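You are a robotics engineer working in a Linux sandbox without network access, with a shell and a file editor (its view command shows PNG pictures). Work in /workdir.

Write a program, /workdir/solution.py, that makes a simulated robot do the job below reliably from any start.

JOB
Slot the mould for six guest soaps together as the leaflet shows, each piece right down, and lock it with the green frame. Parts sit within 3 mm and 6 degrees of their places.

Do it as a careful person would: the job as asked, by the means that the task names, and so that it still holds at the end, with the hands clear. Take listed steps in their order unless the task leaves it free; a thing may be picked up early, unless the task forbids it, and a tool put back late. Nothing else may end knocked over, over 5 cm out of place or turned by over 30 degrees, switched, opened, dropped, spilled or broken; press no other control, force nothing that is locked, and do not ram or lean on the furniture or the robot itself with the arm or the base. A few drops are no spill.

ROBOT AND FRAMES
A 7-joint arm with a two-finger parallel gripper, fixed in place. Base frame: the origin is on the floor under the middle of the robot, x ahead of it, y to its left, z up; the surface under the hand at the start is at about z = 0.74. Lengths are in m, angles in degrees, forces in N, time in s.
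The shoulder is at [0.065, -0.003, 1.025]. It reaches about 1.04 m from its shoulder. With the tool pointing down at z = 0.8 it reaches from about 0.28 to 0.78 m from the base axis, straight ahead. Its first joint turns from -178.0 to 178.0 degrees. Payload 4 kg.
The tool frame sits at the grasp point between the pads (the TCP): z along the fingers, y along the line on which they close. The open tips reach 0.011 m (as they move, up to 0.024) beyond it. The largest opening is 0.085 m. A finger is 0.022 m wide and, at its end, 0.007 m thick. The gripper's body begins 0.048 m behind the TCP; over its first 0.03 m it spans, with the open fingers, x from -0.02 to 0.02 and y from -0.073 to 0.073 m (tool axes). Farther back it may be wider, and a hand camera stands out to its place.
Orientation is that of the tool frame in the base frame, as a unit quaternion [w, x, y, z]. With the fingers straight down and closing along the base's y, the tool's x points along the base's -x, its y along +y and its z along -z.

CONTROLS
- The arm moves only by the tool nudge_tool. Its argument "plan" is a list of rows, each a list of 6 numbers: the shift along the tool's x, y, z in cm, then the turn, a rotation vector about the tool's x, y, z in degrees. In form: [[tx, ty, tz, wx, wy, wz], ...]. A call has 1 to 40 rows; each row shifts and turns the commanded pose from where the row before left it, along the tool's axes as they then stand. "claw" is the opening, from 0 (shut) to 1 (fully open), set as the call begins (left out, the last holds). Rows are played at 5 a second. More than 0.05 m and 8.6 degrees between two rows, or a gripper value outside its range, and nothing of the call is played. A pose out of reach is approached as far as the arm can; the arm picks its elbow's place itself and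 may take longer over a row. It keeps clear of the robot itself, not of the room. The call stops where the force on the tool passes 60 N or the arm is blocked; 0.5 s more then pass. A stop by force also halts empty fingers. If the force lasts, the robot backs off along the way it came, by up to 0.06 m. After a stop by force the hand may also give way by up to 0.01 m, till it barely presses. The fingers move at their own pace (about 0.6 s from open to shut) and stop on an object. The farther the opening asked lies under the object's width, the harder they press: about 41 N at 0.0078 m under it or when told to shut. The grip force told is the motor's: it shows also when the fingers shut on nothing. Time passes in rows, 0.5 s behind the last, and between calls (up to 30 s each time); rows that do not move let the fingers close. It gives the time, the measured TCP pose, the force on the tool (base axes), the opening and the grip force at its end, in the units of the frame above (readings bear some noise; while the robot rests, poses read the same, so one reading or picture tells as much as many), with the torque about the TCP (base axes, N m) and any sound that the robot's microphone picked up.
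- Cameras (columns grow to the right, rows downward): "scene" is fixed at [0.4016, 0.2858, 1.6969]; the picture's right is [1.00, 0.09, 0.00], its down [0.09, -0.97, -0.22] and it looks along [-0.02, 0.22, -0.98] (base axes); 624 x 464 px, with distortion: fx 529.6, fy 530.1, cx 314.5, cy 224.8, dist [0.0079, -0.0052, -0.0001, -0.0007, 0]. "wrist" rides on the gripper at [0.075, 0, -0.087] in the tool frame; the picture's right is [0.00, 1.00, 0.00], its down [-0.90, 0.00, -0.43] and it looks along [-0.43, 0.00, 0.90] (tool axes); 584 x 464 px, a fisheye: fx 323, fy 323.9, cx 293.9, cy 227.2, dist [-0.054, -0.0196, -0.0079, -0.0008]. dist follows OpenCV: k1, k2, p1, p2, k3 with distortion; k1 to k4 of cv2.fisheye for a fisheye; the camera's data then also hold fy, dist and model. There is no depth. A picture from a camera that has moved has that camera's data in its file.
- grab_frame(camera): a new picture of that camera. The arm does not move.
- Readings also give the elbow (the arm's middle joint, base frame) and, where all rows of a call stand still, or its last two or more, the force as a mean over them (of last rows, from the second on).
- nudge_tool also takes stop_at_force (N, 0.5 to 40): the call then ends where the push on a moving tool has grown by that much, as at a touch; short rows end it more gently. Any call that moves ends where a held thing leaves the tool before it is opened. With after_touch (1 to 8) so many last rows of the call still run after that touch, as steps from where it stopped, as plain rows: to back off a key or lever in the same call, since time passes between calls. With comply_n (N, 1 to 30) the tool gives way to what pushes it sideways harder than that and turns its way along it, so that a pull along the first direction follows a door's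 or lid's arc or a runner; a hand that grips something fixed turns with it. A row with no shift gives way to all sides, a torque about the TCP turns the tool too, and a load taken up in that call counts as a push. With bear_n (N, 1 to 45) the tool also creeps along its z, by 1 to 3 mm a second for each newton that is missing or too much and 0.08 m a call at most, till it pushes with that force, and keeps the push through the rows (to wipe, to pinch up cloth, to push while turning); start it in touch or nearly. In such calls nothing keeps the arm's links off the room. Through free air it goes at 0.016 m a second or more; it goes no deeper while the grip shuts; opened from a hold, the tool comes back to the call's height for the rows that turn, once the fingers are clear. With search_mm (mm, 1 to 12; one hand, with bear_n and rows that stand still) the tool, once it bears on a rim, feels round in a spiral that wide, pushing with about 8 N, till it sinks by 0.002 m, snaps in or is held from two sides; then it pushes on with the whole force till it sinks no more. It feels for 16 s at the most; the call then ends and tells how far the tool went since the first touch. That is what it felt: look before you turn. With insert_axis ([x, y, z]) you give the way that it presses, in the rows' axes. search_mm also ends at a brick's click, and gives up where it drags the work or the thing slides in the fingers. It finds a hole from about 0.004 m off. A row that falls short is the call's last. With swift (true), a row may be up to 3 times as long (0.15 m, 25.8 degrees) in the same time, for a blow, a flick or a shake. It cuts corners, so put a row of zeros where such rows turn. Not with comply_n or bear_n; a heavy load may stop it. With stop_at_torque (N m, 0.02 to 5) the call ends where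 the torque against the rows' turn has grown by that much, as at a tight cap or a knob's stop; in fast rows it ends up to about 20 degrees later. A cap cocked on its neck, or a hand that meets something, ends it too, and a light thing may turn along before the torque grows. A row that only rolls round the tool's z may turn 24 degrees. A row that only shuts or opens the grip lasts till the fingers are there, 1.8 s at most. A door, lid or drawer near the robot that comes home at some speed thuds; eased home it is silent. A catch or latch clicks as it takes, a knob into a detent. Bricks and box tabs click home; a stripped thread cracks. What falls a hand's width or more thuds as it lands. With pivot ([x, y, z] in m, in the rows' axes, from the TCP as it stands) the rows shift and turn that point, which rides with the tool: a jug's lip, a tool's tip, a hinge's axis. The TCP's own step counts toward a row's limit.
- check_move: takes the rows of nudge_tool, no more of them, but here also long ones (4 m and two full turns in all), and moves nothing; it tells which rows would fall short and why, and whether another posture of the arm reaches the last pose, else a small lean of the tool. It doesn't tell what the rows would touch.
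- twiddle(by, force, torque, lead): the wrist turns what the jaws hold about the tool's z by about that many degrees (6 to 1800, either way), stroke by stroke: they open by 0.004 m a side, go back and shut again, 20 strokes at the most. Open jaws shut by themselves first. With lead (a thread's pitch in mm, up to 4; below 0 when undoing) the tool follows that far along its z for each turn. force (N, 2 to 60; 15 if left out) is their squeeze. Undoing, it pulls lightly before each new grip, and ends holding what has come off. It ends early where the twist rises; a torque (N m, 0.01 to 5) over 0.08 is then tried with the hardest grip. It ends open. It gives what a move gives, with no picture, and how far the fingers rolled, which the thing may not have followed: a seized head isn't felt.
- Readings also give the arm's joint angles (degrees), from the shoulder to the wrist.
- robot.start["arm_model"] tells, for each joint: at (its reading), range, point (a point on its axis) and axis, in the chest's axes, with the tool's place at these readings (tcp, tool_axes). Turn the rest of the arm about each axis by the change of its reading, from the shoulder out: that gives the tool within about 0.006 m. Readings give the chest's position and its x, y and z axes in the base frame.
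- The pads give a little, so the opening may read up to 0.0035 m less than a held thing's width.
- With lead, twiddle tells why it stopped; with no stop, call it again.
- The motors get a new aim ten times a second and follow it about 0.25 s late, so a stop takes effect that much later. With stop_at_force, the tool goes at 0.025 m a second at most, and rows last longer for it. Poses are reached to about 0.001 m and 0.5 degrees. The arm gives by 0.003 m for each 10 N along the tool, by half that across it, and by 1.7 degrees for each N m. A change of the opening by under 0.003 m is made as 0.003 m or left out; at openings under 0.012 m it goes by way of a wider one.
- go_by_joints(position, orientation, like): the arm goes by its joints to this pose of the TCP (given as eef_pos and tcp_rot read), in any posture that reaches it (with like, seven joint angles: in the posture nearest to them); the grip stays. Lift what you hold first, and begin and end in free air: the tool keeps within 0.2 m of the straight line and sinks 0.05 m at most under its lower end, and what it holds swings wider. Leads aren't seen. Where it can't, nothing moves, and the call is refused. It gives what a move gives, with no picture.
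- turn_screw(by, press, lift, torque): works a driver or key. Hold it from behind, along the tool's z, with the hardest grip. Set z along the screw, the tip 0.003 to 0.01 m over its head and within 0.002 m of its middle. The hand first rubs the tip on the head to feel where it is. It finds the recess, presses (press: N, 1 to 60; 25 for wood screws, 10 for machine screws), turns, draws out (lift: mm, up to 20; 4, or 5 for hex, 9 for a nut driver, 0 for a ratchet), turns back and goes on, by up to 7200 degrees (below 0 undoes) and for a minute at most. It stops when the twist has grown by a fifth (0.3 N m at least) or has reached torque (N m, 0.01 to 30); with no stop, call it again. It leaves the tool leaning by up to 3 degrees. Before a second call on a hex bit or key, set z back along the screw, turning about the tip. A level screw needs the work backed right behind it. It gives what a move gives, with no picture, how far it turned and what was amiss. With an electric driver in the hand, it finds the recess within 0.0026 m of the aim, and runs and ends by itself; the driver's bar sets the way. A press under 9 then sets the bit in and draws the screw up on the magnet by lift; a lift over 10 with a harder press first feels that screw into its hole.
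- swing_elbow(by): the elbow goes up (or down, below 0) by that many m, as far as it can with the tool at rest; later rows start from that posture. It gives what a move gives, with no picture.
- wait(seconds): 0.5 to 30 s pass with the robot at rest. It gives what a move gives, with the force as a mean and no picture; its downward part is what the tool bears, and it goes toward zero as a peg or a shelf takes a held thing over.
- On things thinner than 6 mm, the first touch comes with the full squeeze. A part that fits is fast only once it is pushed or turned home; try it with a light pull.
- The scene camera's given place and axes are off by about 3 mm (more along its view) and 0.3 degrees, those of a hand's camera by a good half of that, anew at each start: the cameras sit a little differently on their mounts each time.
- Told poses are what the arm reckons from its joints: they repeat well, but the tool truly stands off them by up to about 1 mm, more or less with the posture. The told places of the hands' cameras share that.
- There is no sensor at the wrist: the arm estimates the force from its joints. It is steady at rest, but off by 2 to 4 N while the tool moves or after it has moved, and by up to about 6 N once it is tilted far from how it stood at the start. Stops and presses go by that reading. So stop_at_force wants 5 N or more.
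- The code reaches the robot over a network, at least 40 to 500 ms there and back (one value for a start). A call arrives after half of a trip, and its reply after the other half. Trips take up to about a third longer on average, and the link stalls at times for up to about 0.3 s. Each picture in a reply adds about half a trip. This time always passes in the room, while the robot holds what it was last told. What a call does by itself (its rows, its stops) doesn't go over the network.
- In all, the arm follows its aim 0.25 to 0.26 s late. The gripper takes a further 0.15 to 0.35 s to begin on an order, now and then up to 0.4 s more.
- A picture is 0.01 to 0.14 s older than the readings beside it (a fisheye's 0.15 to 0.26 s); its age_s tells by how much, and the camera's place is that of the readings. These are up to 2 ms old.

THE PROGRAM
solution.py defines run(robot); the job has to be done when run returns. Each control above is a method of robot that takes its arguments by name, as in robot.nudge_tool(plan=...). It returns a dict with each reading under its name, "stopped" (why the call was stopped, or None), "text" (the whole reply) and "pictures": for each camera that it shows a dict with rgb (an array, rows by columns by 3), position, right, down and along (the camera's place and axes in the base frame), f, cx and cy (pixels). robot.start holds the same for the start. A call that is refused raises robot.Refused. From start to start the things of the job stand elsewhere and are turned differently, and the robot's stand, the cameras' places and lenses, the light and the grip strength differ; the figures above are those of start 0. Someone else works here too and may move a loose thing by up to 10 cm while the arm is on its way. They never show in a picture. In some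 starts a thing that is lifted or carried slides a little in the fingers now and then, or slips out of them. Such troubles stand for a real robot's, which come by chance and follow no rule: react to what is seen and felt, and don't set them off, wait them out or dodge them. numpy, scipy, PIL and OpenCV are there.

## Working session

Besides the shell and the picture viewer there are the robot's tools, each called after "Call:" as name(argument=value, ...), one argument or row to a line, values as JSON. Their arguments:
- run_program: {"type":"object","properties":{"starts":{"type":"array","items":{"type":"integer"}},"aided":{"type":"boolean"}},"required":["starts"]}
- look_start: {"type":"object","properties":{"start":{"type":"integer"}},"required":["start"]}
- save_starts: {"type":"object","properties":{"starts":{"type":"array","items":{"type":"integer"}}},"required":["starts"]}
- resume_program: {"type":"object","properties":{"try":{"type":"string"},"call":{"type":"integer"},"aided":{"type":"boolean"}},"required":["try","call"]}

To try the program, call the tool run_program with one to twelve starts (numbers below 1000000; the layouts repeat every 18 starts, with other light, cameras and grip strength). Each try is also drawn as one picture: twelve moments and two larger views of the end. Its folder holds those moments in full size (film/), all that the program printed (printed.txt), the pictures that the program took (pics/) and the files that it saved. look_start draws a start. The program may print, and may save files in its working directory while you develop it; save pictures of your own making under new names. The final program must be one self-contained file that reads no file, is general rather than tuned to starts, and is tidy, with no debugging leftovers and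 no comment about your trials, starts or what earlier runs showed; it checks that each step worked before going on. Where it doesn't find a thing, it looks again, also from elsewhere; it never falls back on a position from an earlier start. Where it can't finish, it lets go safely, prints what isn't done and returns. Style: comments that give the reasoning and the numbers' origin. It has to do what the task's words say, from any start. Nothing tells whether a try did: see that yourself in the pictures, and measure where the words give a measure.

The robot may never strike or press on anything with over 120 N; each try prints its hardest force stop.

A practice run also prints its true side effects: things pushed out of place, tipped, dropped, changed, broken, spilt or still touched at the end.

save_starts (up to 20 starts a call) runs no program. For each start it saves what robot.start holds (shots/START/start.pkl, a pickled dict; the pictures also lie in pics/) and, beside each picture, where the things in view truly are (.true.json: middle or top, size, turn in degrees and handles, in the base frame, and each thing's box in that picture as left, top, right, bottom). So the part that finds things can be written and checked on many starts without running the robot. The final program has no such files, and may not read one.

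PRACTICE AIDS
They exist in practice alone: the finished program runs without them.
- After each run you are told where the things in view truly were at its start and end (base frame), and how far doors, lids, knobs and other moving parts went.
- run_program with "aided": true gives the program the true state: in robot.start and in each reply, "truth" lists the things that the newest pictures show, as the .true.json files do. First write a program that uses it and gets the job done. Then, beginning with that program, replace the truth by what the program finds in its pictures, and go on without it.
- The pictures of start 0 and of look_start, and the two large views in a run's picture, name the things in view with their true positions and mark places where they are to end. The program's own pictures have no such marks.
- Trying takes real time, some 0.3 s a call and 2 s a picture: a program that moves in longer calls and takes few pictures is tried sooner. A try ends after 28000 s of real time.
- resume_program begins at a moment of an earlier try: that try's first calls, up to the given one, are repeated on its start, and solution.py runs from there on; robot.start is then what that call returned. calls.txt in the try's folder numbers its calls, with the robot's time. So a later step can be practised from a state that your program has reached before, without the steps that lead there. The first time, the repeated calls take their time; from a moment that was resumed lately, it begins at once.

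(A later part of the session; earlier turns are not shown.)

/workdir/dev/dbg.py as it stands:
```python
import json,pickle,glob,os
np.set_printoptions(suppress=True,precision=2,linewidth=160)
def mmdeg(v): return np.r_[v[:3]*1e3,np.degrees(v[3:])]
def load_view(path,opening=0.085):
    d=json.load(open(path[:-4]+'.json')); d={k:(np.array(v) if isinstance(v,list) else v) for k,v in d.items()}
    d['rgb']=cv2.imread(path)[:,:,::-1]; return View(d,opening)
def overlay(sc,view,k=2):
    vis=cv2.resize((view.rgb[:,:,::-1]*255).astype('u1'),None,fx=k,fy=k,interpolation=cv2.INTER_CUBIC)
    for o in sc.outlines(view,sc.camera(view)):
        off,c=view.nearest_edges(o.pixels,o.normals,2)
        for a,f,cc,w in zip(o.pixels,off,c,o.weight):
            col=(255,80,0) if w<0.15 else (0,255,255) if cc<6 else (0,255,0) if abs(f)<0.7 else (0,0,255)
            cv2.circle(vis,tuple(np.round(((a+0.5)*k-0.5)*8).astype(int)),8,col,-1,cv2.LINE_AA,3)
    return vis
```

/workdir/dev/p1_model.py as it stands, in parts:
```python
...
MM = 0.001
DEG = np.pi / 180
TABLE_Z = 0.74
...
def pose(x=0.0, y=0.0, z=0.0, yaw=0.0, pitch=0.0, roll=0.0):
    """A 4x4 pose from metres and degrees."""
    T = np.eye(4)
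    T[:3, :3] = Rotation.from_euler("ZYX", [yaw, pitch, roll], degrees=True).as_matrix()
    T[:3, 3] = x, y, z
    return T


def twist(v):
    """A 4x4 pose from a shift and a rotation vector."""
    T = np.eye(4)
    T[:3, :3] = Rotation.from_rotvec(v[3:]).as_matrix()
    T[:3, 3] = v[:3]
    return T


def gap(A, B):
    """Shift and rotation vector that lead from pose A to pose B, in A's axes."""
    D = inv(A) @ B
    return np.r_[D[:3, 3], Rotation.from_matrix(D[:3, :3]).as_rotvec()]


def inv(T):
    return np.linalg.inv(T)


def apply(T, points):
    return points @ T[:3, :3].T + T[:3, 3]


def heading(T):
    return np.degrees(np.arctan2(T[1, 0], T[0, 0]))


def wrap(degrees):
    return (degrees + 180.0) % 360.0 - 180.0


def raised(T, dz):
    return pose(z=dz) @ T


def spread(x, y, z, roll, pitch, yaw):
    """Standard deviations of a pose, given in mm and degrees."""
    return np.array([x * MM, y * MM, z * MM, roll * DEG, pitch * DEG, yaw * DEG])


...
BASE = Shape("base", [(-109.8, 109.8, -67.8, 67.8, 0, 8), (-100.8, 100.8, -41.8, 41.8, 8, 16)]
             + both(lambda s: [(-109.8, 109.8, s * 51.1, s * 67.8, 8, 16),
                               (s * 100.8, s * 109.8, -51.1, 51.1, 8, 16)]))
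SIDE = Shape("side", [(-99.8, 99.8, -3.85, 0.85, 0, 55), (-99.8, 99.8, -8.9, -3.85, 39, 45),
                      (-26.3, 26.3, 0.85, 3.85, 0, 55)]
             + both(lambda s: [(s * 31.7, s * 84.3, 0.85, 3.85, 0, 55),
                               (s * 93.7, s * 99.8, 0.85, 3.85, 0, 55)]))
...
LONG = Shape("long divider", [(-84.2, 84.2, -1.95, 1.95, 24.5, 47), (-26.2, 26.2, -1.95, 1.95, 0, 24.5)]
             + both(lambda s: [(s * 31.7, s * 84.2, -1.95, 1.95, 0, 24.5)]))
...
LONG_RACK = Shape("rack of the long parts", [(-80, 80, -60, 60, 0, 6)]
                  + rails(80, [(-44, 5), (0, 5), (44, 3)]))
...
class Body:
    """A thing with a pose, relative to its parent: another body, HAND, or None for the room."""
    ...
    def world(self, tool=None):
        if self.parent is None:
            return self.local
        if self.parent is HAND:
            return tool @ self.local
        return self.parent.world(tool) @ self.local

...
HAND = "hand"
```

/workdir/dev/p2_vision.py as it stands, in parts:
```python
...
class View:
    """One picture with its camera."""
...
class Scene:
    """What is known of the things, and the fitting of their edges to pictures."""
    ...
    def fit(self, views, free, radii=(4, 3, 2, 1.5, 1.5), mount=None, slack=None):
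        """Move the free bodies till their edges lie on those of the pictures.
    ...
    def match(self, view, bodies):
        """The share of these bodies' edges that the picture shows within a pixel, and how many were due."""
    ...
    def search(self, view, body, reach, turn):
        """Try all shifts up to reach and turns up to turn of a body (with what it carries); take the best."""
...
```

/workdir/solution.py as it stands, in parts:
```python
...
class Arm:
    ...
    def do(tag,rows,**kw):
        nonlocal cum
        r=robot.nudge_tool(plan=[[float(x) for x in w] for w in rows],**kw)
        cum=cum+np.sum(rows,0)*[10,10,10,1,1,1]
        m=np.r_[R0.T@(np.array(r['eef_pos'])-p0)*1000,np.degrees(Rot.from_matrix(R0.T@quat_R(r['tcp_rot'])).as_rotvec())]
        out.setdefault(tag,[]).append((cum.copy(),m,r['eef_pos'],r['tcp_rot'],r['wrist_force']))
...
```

Call:
run_program(
  starts=[9],
  aided=true,
)

```text
start 9: the program ran to its end; ended at 167 s after 160 calls; force stops 0; side effects: none; picture: runs/007_start9/film.png
truly, at the start (base frame, m): mould base middle [0.519, 0.385, 0.748], turned -66.0 degrees; mould side middle [0.253, 0.51, 0.773], turned -135.0 degrees; mould side middle [0.285, 0.479, 0.773], turned -135.0 degrees; mould end middle [0.52, 0.157, 0.769], turned -45.0 degrees; mould end middle [0.607, 0.243, 0.769], turned -45.0 degrees; short divider middle [0.553, 0.124, 0.769], turned -45.0 degrees; short divider middle [0.639, 0.211, 0.769], turned -45.0 degrees; long divider middle [0.317, 0.446, 0.77], turned 45.0 degrees; clamping frame middle [0.377, 0.272, 0.757], turned -45.0 degrees; new wick middle [0.049, 0.601, 0.756], turned -45.0 degrees; scrap tray middle [0.198, 0.665, 0.751], turned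 -45.0 degrees
truly, at the end (base frame, m): mould base middle [0.519, 0.385, 0.748], turned -66.0 degrees; mould side middle [0.253, 0.51, 0.773], turned -135.0 degrees; mould side middle [0.285, 0.479, 0.773], turned -135.0 degrees; mould end middle [0.52, 0.157, 0.769], turned -45.0 degrees; mould end middle [0.607, 0.243, 0.769], turned -45.0 degrees; short divider middle [0.553, 0.124, 0.769], turned -45.0 degrees; short divider middle [0.639, 0.211, 0.769], turned -45.0 degrees; long divider middle [0.317, 0.446, 0.77], turned 45.0 degrees; clamping frame middle [0.377, 0.272, 0.757], turned -45.0 degrees
```

```bash
cd /workdir; python3 -c "
import pickle,numpy as np,glob
np.set_printoptions(suppress=True,precision=1,linewidth=200)
o=pickle.load(open(sorted(glob.glob('runs/*/out.pkl'))[-1],'rb'))
M=lambda t,i=1:np.array([a[i] for a in o[t]])
uv=lambda p:np.c_[(p[:,0]+p[:,1]),(p[:,1]-p[:,0])]/2**.5*1000
for t,k,js in (('x',0,()),('roll',3,(3,4,5)),('pitch',4,(3,4,5))):
    print(t,'cmd',M(t,0)[:,k]);
    q=uv(M(t,2)); print('    u',q[:,0]-480); print('    v',q[:,1]+340)
    for j in js: print('    m',j,M(t)[:,j])
for a,b in (('a','b'),('a2','b2')):
    d=uv(M(b,2))-uv(M(a,2)); print(a,'du',d[:,0],'\n  dv',d[:,1],'\n  dz',(M(b)-M(a))[:,2]); print('  frac u',uv(M(b,2))[:,0]%1,'\n  frac v',uv(M(b,2))[:,1]%1); print('  ang',np.abs(M(b)-M(a))[:,3:].max(1))
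"
```

```text
x cmd [ 0.3  0.6  0.9  1.2  1.5  1.8  2.1  2.4  2.7  3.   3.3  3.6  3.3  3.   2.7  2.4  2.1  1.8  1.5  1.2  0.9  0.6  0.3 -0. ]
    u [0.9 0.9 1.8 1.8 1.8 1.8 2.9 2.7 2.8 3.9 3.9 3.9 3.9 3.9 2.8 2.8 2.7 2.8 1.5 1.5 1.5 0.8 0.8 0.8]
    v [0.7 0.7 0.9 0.8 0.8 0.8 1.8 1.8 1.7 1.9 1.8 1.8 1.8 1.8 1.6 1.6 1.6 1.6 0.7 0.7 0.7 0.5 0.6 0.6]
roll cmd [ 0.1  0.3  0.4  0.6  0.8  0.9  1.1  1.2  1.3  1.5  1.6  1.8  1.6  1.5  1.3  1.2  1.1  0.9  0.8  0.6  0.4  0.3  0.1 -0. ]
    u [0.8 0.8 0.8 0.8 0.8 0.5 0.5 0.5 0.5 0.5 0.5 0.4 0.7 0.7 0.5 0.8 0.7 0.4 0.4 0.4 0.5 0.4 0.4 0.1]
    v [0.6 0.6 0.5 0.5 0.4 0.3 0.3 0.3 0.2 0.2 0.2 0.3 0.6 0.6 0.6 0.7 0.7 0.4 0.3 0.3 0.5 0.4 0.4 1.1]
    m 3 [0.  0.  0.5 0.5 0.5 0.8 0.8 0.8 1.3 1.3 1.3 1.8 1.7 1.7 1.4 1.4 1.4 0.8 0.8 0.8 0.4 0.4 0.4 0. ]
    m 4 [ 0.   0.   0.1  0.1  0.1 -0.1 -0.1 -0.1  0.1  0.1  0.1 -0.1 -0.1 -0.1 -0.3 -0.3 -0.3 -0.1 -0.1 -0.1 -0.2 -0.2 -0.2  0. ]
    m 5 [ 0.   0.  -0.  -0.  -0.  -0.  -0.1 -0.1 -0.1 -0.1 -0.1 -0.1 -0.1 -0.1 -0.1 -0.1 -0.1 -0.1 -0.1 -0.1 -0.1 -0.1 -0.1  0. ]
pitch cmd [ 0.1  0.3  0.4  0.6  0.8  0.9  1.1  1.2  1.3  1.5  1.6  1.8  1.6  1.5  1.3  1.2  1.1  0.9  0.8  0.6  0.4  0.3  0.1 -0. ]
    u [0.5 0.6 0.8 0.6 0.7 0.7 0.5 0.5 0.5 0.5 0.5 0.5 0.5 0.5 0.5 0.6 0.5 0.5 0.5 0.5 0.6 0.5 0.6 0.5]
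    v [0.5 0.5 0.7 0.7 0.7 0.7 0.5 0.6 0.6 0.5 0.5 0.5 0.5 0.5 0.5 0.5 0.6 0.6 1.  1.  1.1 1.  1.1 1. ]
    m 3 [-0.  -0.  -0.2 -0.2 -0.2 -0.2  0.1  0.1  0.1  0.   0.   0.   0.   0.   0.   0.   0.   0.  -0.2 -0.1 -0.  -0.  -0.  -0. ]
    m 4 [-0.  -0.   0.6  0.4  0.4  0.4  1.1  1.1  1.1  1.6  1.6  1.6  1.6  1.6  1.6  1.1  1.1  1.1  0.6  0.7  0.3  0.3  0.3  0.3]
    m 5 [-0.1 -0.1 -0.  -0.1 -0.1 -0.1 -0.1 -0.1 -0.1 -0.1 -0.1 -0.1 -0.1 -0.1 -0.1 -0.  -0.  -0.   0.1 -0.  -0.  -0.  -0.  -0. ]
a du [ 0.4  0.5  0.   1.1 -0.2 -0.7  0.   0.2  0.   0.7  0.1  0.   0.6  0.6  0.3  0.2] 
  dv [ 0.5 -0.1 -0.1  0.4  0.2  0.3  0.   0.1  0.1  0.1 -0.4  0.4 -0.5  0.1 -0.3 -0.2] 
  dz [6.1 6.5 6.3 5.4 5.9 5.8 6.4 5.5 5.9 6.2 6.5 6.1 6.4 6.2 6.1 6. ]
  frac u [0.8 0.3 0.6 0.4 0.8 0.2 0.8 0.7 0.6 0.4 0.2 0.7 0.6 0.4 0.  1. ] 
  frac v [0.7 0.8 0.2 0.4 0.9 0.2 0.5 0.4 0.2 0.4 0.5 0.2 0.  0.8 0.9 0.5]
  ang [0.  0.2 0.  0.  0.  0.  0.  0.  0.  0.  0.1 0.  0.  0.  0.  0. ]
a2 du [-0.1  0.4 -0.1 -0.1  0.1  0.6 -0.2  0.  -0.4 -0.3  0.3  0.4] 
  dv [ 0.4  0.1 -0.3  0.4  0.2  0.8  0.5 -0.1  0.7  0.1  1.1  0.7] 
  dz [6.3 6.2 6.1 6.8 6.2 6.3 5.7 6.5 5.7 6.9 5.8 6. ]
  frac u [0.5 0.5 0.4 0.7 0.6 0.5 0.6 0.4 0.5 0.8 0.1 0.8] 
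  frac v [0.2 0.8 0.3 0.5 0.4 0.7 0.8 0.2 0.5 0.7 0.5 0.5]
  ang [0.  0.  0.  0.  0.  0.  0.1 0.  0.  0.1 0.  0. ]
```

```bash
cd /workdir; cat > dev/t1.py <<'EOF'
for f in ('p1_model','p2_vision','dbg'): exec(open(f'/workdir/dev/{f}.py').read())
fs=sorted(glob.glob('runs/005_start9/pics/*wrist.png'))[2:]
V=[load_view(f,0.0128) for f in fs]
sc=Scene(); sc.mount=np.r_[-0.67e-3,0,.26e-3,np.radians([-.09,.03,-.11])]
S0=pose(0,0.0025,0.055,yaw=180,roll=180)
base=Body(BASE,pose(.52,.385,.74,-66.3)); side=Body(SIDE,S0,HAND); sc.bodies=[base,side]
for v in V[:10]:
    side.local=S0.copy(); sc.search(v,side,0.003,1)
    sc.fit([v],{side:(spread(5,2,5,.3,5,1),S0),base:spread(5,5,1,.2,.2,3)})
    print(mmdeg(gap(S0,side.local)),np.round(sc.match(v,[side]),2))
cv2.imwrite('pics/a.png',overlay(sc,V[9],3)[:1300,700:1100].transpose(1,0,2))
EOF
python3 dev/t1.py
```

```text
[-0.02 -0.35  0.58 -0.52  0.29  0.11] [  0.9  139.61]
[ 0.02  0.05  0.41 -0.07  0.23  0.06] [  0.88 139.12]
[ 0.09 -0.41  0.45 -0.48  0.12 -0.05] [  0.95 136.57]
[ 0.08 -0.4   0.47 -0.45  0.12 -0.06] [  0.94 136.91]
[ 0.11 -0.45  0.42 -0.5   0.1  -0.09] [  0.92 136.29]
[ 0.12 -0.51  0.37 -0.54  0.06 -0.12] [  0.9  132.69]
[ 0.15 -0.52  0.41 -0.57  0.01 -0.13] [  0.91 131.64]
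[ 0.19 -0.59  0.41 -0.64 -0.03 -0.14] [  0.89 128.59]
[ 0.14 -0.62  0.42 -0.66  0.03 -0.16] [  0.93 128.59]
[ 0.19 -0.58  0.41 -0.62 -0.04 -0.17] [  0.93 128.59]
```

View /workdir/pics/a.png

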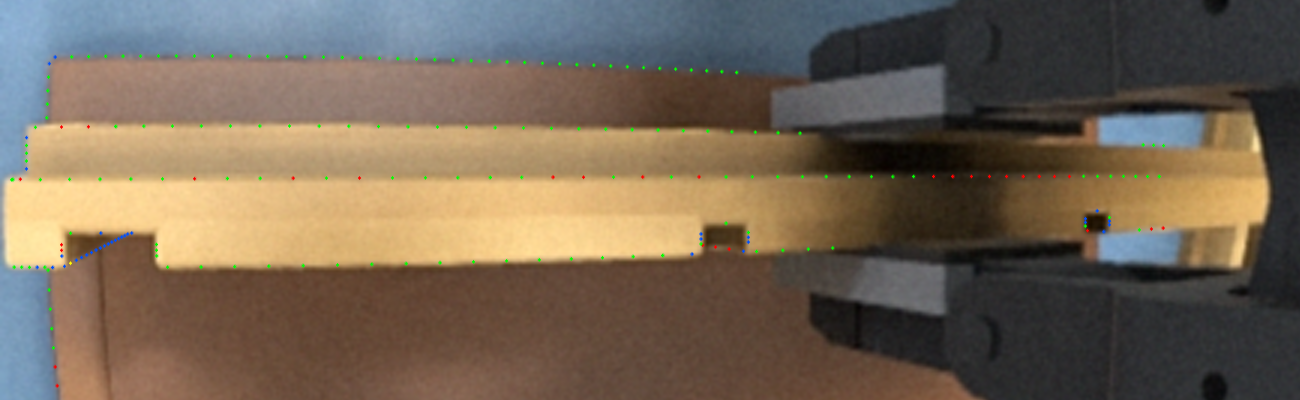

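```bash
cd /workdir; cat > dev/p3_arm.py <<'EOF'


# ---------------------------------------------------------------- moving

FLIP = pose(roll=180)          # a tool that points down, in the axes of an upright thing
TRAVEL_Z = TABLE_Z + 0.135     # a held side hangs 55 mm below the TCP; the tallest part stands 63 mm high
STILL = [0.0] * 6


class Arm:
    """Absolute tool poses on top of nudge_tool. Every move starts from the measured pose."""

    def __init__(self, robot):
        self.robot = robot
        self.reading = robot.start
        self.seen = None
        model = robot.start["arm_model"]
        points = np.array(model["point"])
        self.shoulder = np.array(robot.start["chest position"]) + [points[0, 0], points[0, 1], points[1, 2]]
        self.span = np.linalg.norm(points[3] - points[1]) + np.linalg.norm(points[5] - points[3])
        self.hand_length = np.linalg.norm(np.array(model["tcp"]) - points[5])

    @property
    def tool(self):
        """The tool's pose; a hand picture tells its turn ten times finer than the readings do."""
        if self.seen is not None:
            return self.seen
        w, x, y, z = self.reading["tcp_rot"]
        T = pose(*self.reading["eef_pos"])
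        T[:3, :3] = Rotation.from_quat([x, y, z, w]).as_matrix()
        return T

    @property
    def opening(self):
        return self.reading["width"]

    def look(self, camera="wrist"):
        view = View(self.robot.grab_frame(camera=camera)["pictures"][camera], self.opening)
        if view.on_hand:
            self.seen = view.tool
        return view

    def wrist(self, T):
        return apply(T, np.array([0, 0, -self.hand_length])) - self.shoulder

    def spare(self, T):
        """How much longer the arm is than this pose needs."""
        return self.span - np.linalg.norm(self.wrist(T))

    def swivel(self, T):
        """The last joint's angle at this pose with the elbow straight up; it ends at 175 degrees."""
        x, y, _ = self.wrist(T)
        return wrap(heading(T) - np.degrees(np.arctan2(y, x)))

    def play(self, rows, **options):
        for first in range(0, len(rows), 40):
            self.reading = self.robot.nudge_tool(plan=rows[first:first + 40], **options)
            self.seen = None
            if self.reading["stopped"]:
                return False
        return True

    def rows(self, poses, step=0.04, turn=7.0):
        """Rows that lead from the present pose through these poses in straight lines."""
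        rows, here = [], self.tool
        for goal in poses:
            start, way = here, gap(here, goal)
            count = int(max(1, np.ceil(np.linalg.norm(way[:3]) / step),
                            np.ceil(np.linalg.norm(way[3:]) / DEG / turn)))
            for k in range(1, count + 1):
                there = start @ twist(way * k / count)
                row = gap(here, there)
                rows.append([float(v) for v in np.r_[row[:3] * 100, row[3:] / DEG]])
                here = there
        return rows

    def move(self, *poses, step=0.04, turn=7.0, **options):
        return self.play(self.rows(poses, step, turn) + [STILL], **options)

    def grip(self, opening):
        self.play([STILL], claw=float(np.clip(opening / 0.085, 0, 1)))

    def within_reach(self, T):
        """The pose, drawn in towards the shoulder as far as it must be to leave the elbow a little bent."""
        wrist = self.wrist(T)
        radius, most = np.hypot(*wrist[:2]), np.sqrt(max((self.span - 0.008) ** 2 - wrist[2] ** 2, 0.01))
        return pose(*(wrist[:2] * min(0, most / radius - 1))) @ T

    def travel(self, goal, height=TRAVEL_Z, **options):
        """Up, across and down to a pose, turning the way round that keeps the last joint off its end."""
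        here = self.tool
        first, last = raised(here, max(0, height - here[2, 3])), raised(goal, max(0, height - goal[2, 3]))
        swivel, joint = self.swivel(here), self.reading["joint angles"][6]
        if abs(swivel - joint) > 180:
            swivel += 360 * np.sign(joint - swivel)
        orbit = wrap(heading(goal) - self.swivel(goal) - heading(here) + self.swivel(here))
        turn = self.swivel(goal) - swivel + orbit
        lean = Rotation.from_matrix((inv(pose(yaw=turn) @ here) @ goal)[:3, :3]).as_rotvec()
        count = int(max(1, np.ceil(np.linalg.norm(last[:3, 3] - first[:3, 3]) / 0.04), np.ceil(abs(turn) / 6.5)))
        poses = []
        for share in np.linspace(0, 1, count + 1):
            T = pose(yaw=turn * share) @ here @ twist(np.r_[0, 0, 0, lean * share])
            T[:3, 3] = first[:3, 3] + share * (last[:3, 3] - first[:3, 3])
            poses.append(self.within_reach(T))
        return self.move(*poses, goal, step=0.045, turn=8.0, **options)
EOF
cat > dev/exp.py <<'EOF'
LOG=[]
def truth(robot,n): return [t for t in robot.start['truth'] if t['name']==n]
def run(robot):
    arm=Arm(robot); sc=Scene()
    tb=truth(robot,'mould base')[0]; ts=truth(robot,'mould side')
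    base=Body(BASE,pose(*tb['centre'][:2],.74,tb['yaw']))
    sides=[Body(SIDE,pose(*t['centre'][:2],.746,t['yaw'])@pose(y=0.0025)) for t in ts]
    tl=truth(robot,'long divider')[0]
    sc.bodies=[base]+sides+[Body(LONG,pose(*tl['centre'][:2],.746,-135)),Body(LONG_RACK,raised(sides[1].local,-.006))]
    V=[]
    for h in (0,90,180):
        arm.travel(pose(*(base.local[:2,3]*0.9),0.88,h-45)@FLIP,claw=1.0); V.append(arm.look())
    sc.search(V[0],base,.006,2)
    sl=sc.fit(V,{base:spread(5,5,1,.05,.05,3)},mount=spread(2,2,2,.2,.2,.2),slack=spread(.15,.15,.15,.02,.02,.02),radii=(5,4,3,2,1.5,1.5))
    print('mount',mmdeg(sc.mount),'base',mmdeg(gap(pose(*tb['centre'][:2],.74,tb['yaw']),base.local)))
    s=sides[1]; G=pose(0,-.0025,.055,yaw=180)@FLIP
    arm.travel(raised(s.local@G,.04),claw=.4); v=arm.look()
    sc.fit([v],{b:spread(3,3,1,.3,.1,1) for b in sc.bodies[1:]})
    arm.move(raised(s.local@G,.01),s.local@G); arm.grip(0); v=arm.look()
    H=inv(v.tool)@s.local; H=pose(H[0,3],0.0025,H[2,3],yaw=180,roll=180)
    s.parent=HAND; s.local=H.copy()
    cands=[base.local@pose(yaw=a)@pose(0,-.0464,.008) for a in (0,180)]
    a=0 if arm.spare(cands[0]@G)>arm.spare(cands[1]@G) else 180
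    slot=pose(yaw=a)@pose(0,-.0464,.008)
    B0=base.local.copy()
    def see(tag):
        v=arm.look(); sc.search(v,base,.004,1.5); s.local=H.copy(); sc.search(v,s,.002,.5)
        sc.fit([v],{base:(spread(5,5,1,.1,.1,3),B0),s:(spread(5,1,5,.03,5,1),H)})
        print(tag,'piece in slot',mmdeg(gap(base.local@slot,s.world(v.tool))),'hand',mmdeg(gap(H,s.local)),'base',mmdeg(gap(B0,base.local))[[0,1,5]],'F',arm.reading['wrist_force'],arm.reading['wrist_torque'],arm.reading['stopped'])
    def at(x=0,y=0,z=0,yaw=0,pitch=0): return base.local@slot@pose(x*MM,y*MM,z*MM,yaw,pitch)@inv(s.local)
    arm.move(raised(arm.tool,.05)); arm.travel(at(z=20)); see('hover')
    for y in (0,1.0,-1.0,1.6,-1.6):
        arm.move(at(y=y,z=10)); see(f'-- y {y} above'); arm.move(arm.tool@pose(z=0.004),step=.002); see('pressed'); arm.move(at(z=12))
    for name,o in (('y',dict(y=1.8)),('y',dict(y=-1.8)),('yaw',dict(yaw=1)),('x',dict(x=1.8))):
        arm.move(at(z=9.5,**o)); see(f'-- search {o}')
        arm.play([STILL]*3,bear_n=8,search_mm=3); print([l for l in arm.reading['text'].split('\n') if not l.startswith(('chest','elbow','joint','tcp','eef','wrist','width','grip'))]); see('after'); arm.move(at(z=14)); see('up')
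    arm.move(at(z=9.5)); arm.play([STILL]*3,bear_n=8,search_mm=3); see('in')
    arm.move(at(z=1)); see('eased')
    d=-base.local[:2,3]/np.linalg.norm(base.local[:2,3])*0.06
    arm.move(pose(*d)@arm.tool,step=.005); base.local=pose(*d)@base.local; B0=base.local.copy(); see('dragged')
    arm.grip(.03); arm.move(raised(arm.tool,.08))
EOF
cat dev/p1_model.py dev/p2_vision.py dev/p3_arm.py dev/dbg.py dev/exp.py > solution.py
```

```text
(no output)
```

Call:
run_program(
  starts=[0],
  aided=true,
)

```text
start 0: the program ran to its end; ended at 133 s after 72 calls; force stops 0; side effects: none; picture: runs/008_start0/film.png
truly, at the start (base frame, m): mould base middle [0.506, 0.533, 0.748], turned -31.0 degrees; mould side middle [0.253, 0.652, 0.773], turned -135.0 degrees; mould side middle [0.284, 0.621, 0.773], turned -135.0 degrees; mould end middle [0.52, 0.299, 0.769], turned -45.0 degrees; mould end middle [0.607, 0.385, 0.769], turned -45.0 degrees; short divider middle [0.553, 0.266, 0.769], turned -45.0 degrees; short divider middle [0.639, 0.352, 0.769], turned -45.0 degrees; long divider middle [0.317, 0.588, 0.77], turned 45.0 degrees; clamping frame middle [0.383, 0.394, 0.757], turned -42.0 degrees
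truly, at the end (base frame, m): mould base middle [0.46, 0.478, 0.748], turned -32.0 degrees; mould side middle [0.253, 0.652, 0.773], turned -135.0 degrees; mould side middle [0.434, 0.437, 0.776], turned -32.0 degrees; mould end middle [0.52, 0.299, 0.769], turned -45.0 degrees; mould end middle [0.607, 0.385, 0.769], turned -45.0 degrees; short divider middle [0.553, 0.266, 0.769], turned -45.0 degrees; short divider middle [0.639, 0.352, 0.769], turned -45.0 degrees; long divider middle [0.317, 0.588, 0.77], turned 45.0 degrees; clamping frame middle [0.375, 0.377, 0.757], turned -33.0 degrees; leaflet middle [0.7, 0.679, 0.873], turned -54.0 degrees
0.8, 0.3] [-0.14, 0.08, 0.25] None
['clock: 76.5', 'mean force: [-0.49, -0.52, 7.87]', 'the tool went since the first touch: [-0.0027, 0.0004, -0.0016]']
after piece in slot [-0.57  1.17  0.31 -0.21  0.74 -0.22] hand [-1.28  0.4   2.94 -0.01  2.04  0.32] base [-2.08 -3.91 -0.4 ] F [-0.6, -6.4, 9.2] [-0.01, 0.28, 0.48] None
up piece in slot [-2.13  1.87  9.63  0.17 -0.51  0.26] hand [-0.82  0.31  2.69 -0.01  1.6  -0.15] base [-1.56 -3.53 -0.46] F [-0.5, 0.1, 0.3] [0.0, 0.01, 0.12] None
-- search {'yaw': 1} piece in slot [0.48 0.32 8.68 0.31 0.27 1.11] hand [-0.87  0.3   2.7  -0.01  1.62 -0.22] base [-2.14 -4.03 -0.48] F [0.1, -0.3, 0.6] [0.01, 0.06, 0.44] None
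['clock: 84.4', 'mean force: [-1.37, -1.97, 6.75]', 'the tool went since the first touch: [0.0003, 0.0017, -0.0079]', 'stopped in row 3: it sank and bears again, or is held from two sides; the commanded pose is now the measured one']
after piece in slot [ 0.03  1.01  0.23 -0.29  0.48 -0.22] hand [-0.57  0.28  3.14 -0.01  1.14 -0.37] base [-2.53 -3.32 -0.35] F [-1.2, 0.3, 0.6] [0.08, 0.01, 0.24] stopped in row 3: it sank and bears again, or is held from two sides; the commanded pose is now the measured one
up piece in slot [-0.42  0.3  13.42 -0.01 -0.07 -0.1 ] hand [-0.33  0.31  2.98 -0.01  1.   -0.31] base [-1.85 -2.95 -0.37] F [-0.5, 1.4, 0.6] [-0.38, 0.03, 0.12] None
-- search {'x': 1.8} piece in slot [ 1.95 -0.17  9.47 -0.04  0.1  -0.14] hand [-0.46  0.31  3.03 -0.01  1.15 -0.3 ] base [-2.7  -3.12 -0.32] F [0.3, 0.3, 1.7] [-0.03, 0.15, 0.14] None
['clock: 104.6', 'mean force: [-0.83, -0.65, 7.8]', 'the tool went since the first touch: [-0.0036, -0.0009, -0.0066]']
after piece in slot [-2.    0.97 -2.96  1.19  2.68  0.1 ] hand [-1.77  0.59  2.48 -0.01  2.76  0.08] base [-3.45 -4.43 -0.17] F [-0.6, 3.8, 8.1] [-0.04, 0.38, 0.52] None
up piece in slot [ 0.89 -1.27  8.13 -0.78  0.85 -0.23] hand [-1.9   0.22  2.24 -0.01  3.63 -0.28] base [-2.21 -7.59 -0.19] F [-0.7, 0.5, 0.5] [-0.09, -0.21, 0.07] None
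in piece in slot [-0.64  1.03  0.06  0.58  0.92  0.17] hand [-1.2   0.31  7.78 -0.    4.58 -0.49] base [ -5.9  -11.9   -0.64] F [-4.3, 1.9, 7.7] [-0.08, 0.03, 0.1] None
eased piece in slot [-4.3   1.04  3.74 -0.09 -2.56  0.3 ] hand [-5.35  0.55 11.82 -0.    1.31 -0.06] base [ -5.72 -11.91  -0.54] F [-2.1, 2.9, 6.4] [0.24, 0.13, 0.36] None
dragged piece in slot [-5.61  0.21  0.08 -0.11  1.45 -0.18] hand [-6.38  0.33  8.94 -0.    6.   -0.43] base [ 6.37  0.69 -0.37] F [2.4, 3.2, 3.3] [-0.05, -0.07, 0.0] None
```

```bash
cd /workdir; head -20 runs/008_start0/printed.txt | cut -c1-230
```

```text
mount [-0.27  1.26 -1.01 -0.15 -0.03 -0.01] base [-1.01  0.   -0.38  0.01 -0.01  0.08]
hover piece in slot [-1.01 -0.47 20.49  0.15  0.64 -0.7 ] hand [-0.21  0.31  0.79 -0.01  0.55 -0.24] base [-0.4  -0.19  0.01] F [0.3, 0.0, 0.5] [-0.1, 0.18, 0.28] None
-- y 0 above piece in slot [-0.04 -0.31  9.59  0.13  0.01  0.14] hand [-0.25  0.28  0.78 -0.01  0.68 -0.25] base [-0.15 -0.35  0.  ] F [0.4, -0.2, 0.3] [0.14, 0.24, 0.21] None
pressed piece in slot [-0.14  0.55  5.61  0.24  0.13 -0.1 ] hand [-0.37  0.27  0.9  -0.01  0.72 -0.34] base [-0.1  -0.22  0.01] F [1.4, 1.7, 0.8] [0.12, 0.09, 0.1] None
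-- y 1.0 above piece in slot [-1.73  1.59 10.39 -0.14  0.28 -0.28] hand [-0.35  0.27  0.92 -0.01  0.53 -0.36] base [ 0.16 -0.85  0.19] F [-0.1, 0.9, -0.1] [-0.14, 0.0, 0.24] None
pressed piece in slot [-1.73  1.83  7.05 -0.04  0.65 -0.25] hand [-0.46  0.26  1.   -0.01  0.7  -0.33] base [-0.04 -0.71  0.16] F [-0.3, -0.6, 2.6] [0.01, 0.19, 0.22] None
-- y -1.0 above piece in slot [-0.99 -1.37 10.06  0.31 -0.03  0.16] hand [-0.43  0.26  1.01 -0.01  0.62 -0.3 ] base [-0.25 -0.61  0.15] F [0.4, 0.0, 0.5] [-0.05, 0.02, 0.06] None
pressed piece in slot [-1.19 -0.99  7.93  0.37  0.38  0.18] hand [-0.46  0.26  0.96 -0.01  0.66 -0.29] base [-0.14 -0.53  0.14] F [-0.3, 0.0, 2.9] [0.22, 0.18, 0.16] None
-- y 1.6 above piece in slot [-0.33  2.79 11.01  0.46 -0.16 -0.4 ] hand [-0.48  0.27  0.97 -0.01  0.69 -0.29] base [-0.47 -0.41  0.22] F [0.1, -0.6, 0.1] [-0.05, -0.04, 0.29] None
pressed piece in slot [-0.88  3.04  8.01  0.49  0.28 -0.25] hand [-0.47  0.28  0.95 -0.01  0.68 -0.27] base [-0.01 -0.57  0.19] F [0.3, -0.6, 2.0] [0.08, 0.02, 0.19] None
-- y -1.6 above piece in slot [-1.38 -2.1   9.03  0.08  0.04 -0.24] hand [-0.48  0.26  0.97 -0.01  0.73 -0.3 ] base [ 0.03 -0.42  0.16] F [0.0, 0.6, 0.3] [-0.03, 0.14, 0.13] None
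pressed piece in slot [-1.54 -0.29  7.14  0.31  0.26 -0.07] hand [-0.48  0.29  0.95 -0.01  0.75 -0.27] base [-0.23 -0.67  0.17] F [1.6, 1.4, 3.9] [0.0, 0.11, 0.26] None
-- search {'y': 1.8} piece in slot [-1.55  1.88 10.22 -0.11 -0.07 -0.05] hand [-0.44  0.28  0.93 -0.01  0.7  -0.28] base [-0.08 -0.77  0.15] F [0.0, -0.8, 0.3] [0.23, -0.07, 0.19] None
['clock: 55.5', 'mean force: [-1.58, -1.55, 6.0]', 'the tool went since the first touch: [0.0002, -0.0009, -0.0072]', 'stopped in row 3: it sank and bears again, or is held from two sides; the commanded pose is now the measured on
after piece in slot [-0.8   1.25  0.11 -0.29  0.44  0.  ] hand [-0.77  0.36  1.04 -0.01  1.25 -0.1 ] base [-0.08 -0.7   0.16] F [-0.4, -0.7, 1.9] [0.14, -0.23, 0.29] stopped in row 3: it sank and bears again, or is held from two s
up piece in slot [ 0.14 -0.2  13.73  0.02  0.13 -0.09] hand [-0.75  0.26  0.99 -0.01  1.33 -0.24] base [-0.01 -0.73  0.12] F [1.0, -0.6, 0.2] [0.06, 0.2, 0.13] None
-- search {'y': -1.8} piece in slot [-0.08 -1.76  9.34 -0.01 -0.1  -0.08] hand [-0.65  0.27  0.99 -0.01  1.06 -0.26] base [ 0.09 -0.64  0.09] F [0.4, 0.8, 0.3] [-0.14, 0.08, 0.25] None
['clock: 76.5', 'mean force: [-0.49, -0.52, 7.87]', 'the tool went since the first touch: [-0.0027, 0.0004, -0.0016]']
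after piece in slot [-0.57  1.17  0.31 -0.21  0.74 -0.22] hand [-1.28  0.4   2.94 -0.01  2.04  0.32] base [-2.08 -3.91 -0.4 ] F [-0.6, -6.4, 9.2] [-0.01, 0.28, 0.48] None
up piece in slot [-2.13  1.87  9.63  0.17 -0.51  0.26] hand [-0.82  0.31  2.69 -0.01  1.6  -0.15] base [-1.56 -3.53 -0.46] F [-0.5, 0.1, 0.3] [0.0, 0.01, 0.12] None
```

View /workdir/runs/008_start0/film.png

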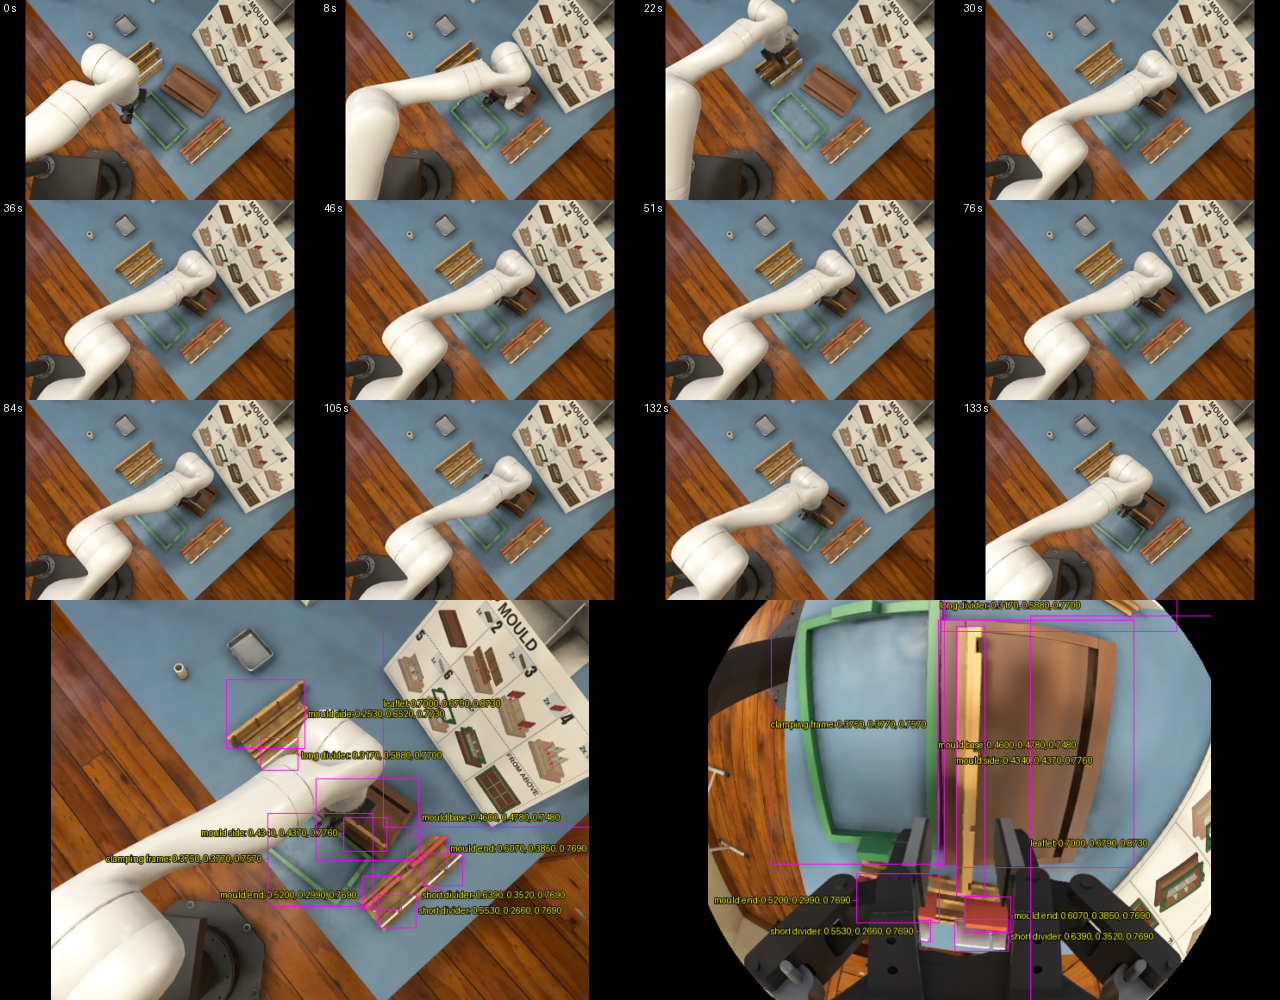

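```bash
cd /workdir; ls; ls dev runs; wc -l dev/*.py; cat dev/p1_model.py
```

```text
dev
pics
runs
shots
solution.py
start0
dev:
ba.py
base_lib.py
dbg.py
exp.py
geo.py
p1_model.py
p2_vision.py
p3_arm.py
t1.py

runs:
002_start9
003_start9
004_start9
005_start9
006_start9
007_start9
008_start0
   84 dev/ba.py
   45 dev/base_lib.py
   14 dev/dbg.py
   41 dev/exp.py
   74 dev/geo.py
  155 dev/p1_model.py
  243 dev/p2_vision.py
  105 dev/p3_arm.py
   11 dev/t1.py
  772 total
import cv2
import numpy as np
from scipy.spatial import cKDTree
from scipy.spatial.transform import Rotation

MM = 0.001
DEG = np.pi / 180
TABLE_Z = 0.74


# ---------------------------------------------------------------- poses

def pose(x=0.0, y=0.0, z=0.0, yaw=0.0, pitch=0.0, roll=0.0):
    """A 4x4 pose from metres and degrees."""
    T = np.eye(4)
    T[:3, :3] = Rotation.from_euler("ZYX", [yaw, pitch, roll], degrees=True).as_matrix()
    T[:3, 3] = x, y, z
    return T


def twist(v):
    """A 4x4 pose from a shift and a rotation vector."""
    T = np.eye(4)
    T[:3, :3] = Rotation.from_rotvec(v[3:]).as_matrix()
    T[:3, 3] = v[:3]
    return T


def gap(A, B):
    """Shift and rotation vector that lead from pose A to pose B, in A's axes."""
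    D = inv(A) @ B
    return np.r_[D[:3, 3], Rotation.from_matrix(D[:3, :3]).as_rotvec()]


def inv(T):
    return np.linalg.inv(T)


def apply(T, points):
    return points @ T[:3, :3].T + T[:3, 3]


def heading(T):
    return np.degrees(np.arctan2(T[1, 0], T[0, 0]))


def wrap(degrees):
    return (degrees + 180.0) % 360.0 - 180.0


def raised(T, dz):
    return pose(z=dz) @ T


def spread(x, y, z, roll, pitch, yaw):
    """Standard deviations of a pose, given in mm and degrees."""
    return np.array([x * MM, y * MM, z * MM, roll * DEG, pitch * DEG, yaw * DEG])


# ---------------------------------------------------------------- the parts

def inside(points, boxes):
    return ((points[:, None] > boxes[:, 0]) & (points[:, None] < boxes[:, 1])).all(2).any(1)


def hidden(eye, points, boxes):
    """Which points have one of the boxes between them and the eye."""
    ray = points - eye
    ray = np.where(np.abs(ray) < 1e-9, 1e-9, ray)[:, None]
    a = (boxes[:, 0] + 0.02 * MM - eye) / ray
    b = (boxes[:, 1] - 0.02 * MM - eye) / ray
    enter, leave = np.minimum(a, b).max(2), np.maximum(a, b).min(2)
    return ((enter < leave) & (enter < 1) & (leave > 0)).any(1)


class Shape:
    """A union of boxes (x0, x1, y0, y1, z0, z1 in mm), with points strewn along its outer edges.

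    The origin lies in the middle of the underside; x runs along the part, z points up.
    """

    def __init__(self, name, boxes):
        self.name = name
        self.boxes = np.sort(np.reshape(boxes, (-1, 3, 2)), axis=2).transpose(0, 2, 1) * MM
        self.low, self.high = self.boxes[:, 0].min(0), self.boxes[:, 1].max(0)
        points, ways = [], []
        for low, high in self.boxes:
            for along in range(3):
                b, c = np.eye(3)[(along + 1) % 3], np.eye(3)[(along + 2) % 3]
                length = high[along] - low[along]
                # Short edges get closer points: they alone fix a plate along its length.
                count = int(np.clip(length / (1.0 * MM), 2, max(8, length / (3.0 * MM))))
                margin = min(1.0 * MM, 0.35 * length)
                steps = np.linspace(margin, length - margin, count)[:, None] * np.eye(3)[along]
                for corner in (0 * b, b, c, b + c):
                    line = low + corner * (high - low) + steps
                    # Round an outer edge, exactly one of the four quarters is solid.
                    solid = sum(inside(line + (i * b + j * c) * 0.05 * MM, self.boxes).astype(int)
                                for i in (1, -1) for j in (1, -1))
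                    points.append(line[solid == 1])
                    ways.append(np.tile(np.eye(3)[along], ((solid == 1).sum(), 1)))
        self.points, self.ways = np.vstack(points), np.vstack(ways)


def both(make):
    return make(1) + make(-1)


def rails(half_length, channels):
    return [(-half_length, half_length, y + s * half, y + s * (half + 5), 6, 18)
            for y, half in channels for s in (1, -1)]


BASE = Shape("base", [(-109.8, 109.8, -67.8, 67.8, 0, 8), (-100.8, 100.8, -41.8, 41.8, 8, 16)]
             + both(lambda s: [(-109.8, 109.8, s * 51.1, s * 67.8, 8, 16),
                               (s * 100.8, s * 109.8, -51.1, 51.1, 8, 16)]))
SIDE = Shape("side", [(-99.8, 99.8, -3.85, 0.85, 0, 55), (-99.8, 99.8, -8.9, -3.85, 39, 45),
                      (-26.3, 26.3, 0.85, 3.85, 0, 55)]
             + both(lambda s: [(s * 31.7, s * 84.3, 0.85, 3.85, 0, 55),
                               (s * 93.7, s * 99.8, 0.85, 3.85, 0, 55)]))
END = Shape("end", [(-44.7, 44.7, -3.8, 3.8, 0, 47)])
SHORT = Shape("short divider", [(-44.7, 44.7, -1.95, 1.95, 0, 23)]
              + both(lambda s: [(s * 2.7, s * 44.7, -1.95, 1.95, 23, 47)]))
LONG = Shape("long divider", [(-84.2, 84.2, -1.95, 1.95, 24.5, 47), (-26.2, 26.2, -1.95, 1.95, 0, 24.5)]
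             + both(lambda s: [(s * 31.7, s * 84.2, -1.95, 1.95, 0, 24.5)]))
FRAME = Shape("frame", both(lambda s: [(-110.7, 110.7, s * 51.5, s * 60.8, 0, 12),
                                       (s * 101.1, s * 110.7, -51.5, 51.5, 0, 12),
                                       (s * 101.1, s * 110.7, -16, 16, 12, 34)]))
LONG_RACK = Shape("rack of the long parts", [(-80, 80, -60, 60, 0, 6)]
                  + rails(80, [(-44, 5), (0, 5), (44, 3)]))
SHORT_RACK = Shape("rack of the short parts", [(-105, 105, -36, 36, 0, 6)]
                   + rails(105, [(-23, 5), (23, 3)]))


class Body:
    """A thing with a pose, relative to its parent: another body, HAND, or None for the room."""

    def __init__(self, shape, local, parent=None):
        self.shape, self.local, self.parent = shape, local, parent

    def world(self, tool=None):
        if self.parent is None:
            return self.local
        if self.parent is HAND:
            return tool @ self.local
        return self.parent.world(tool) @ self.local

    def chain(self):
        return [self] + (self.parent.chain() if isinstance(self.parent, Body) else [])

    def held(self):
        return self.chain()[-1].parent is HAND


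HAND = "hand"
```

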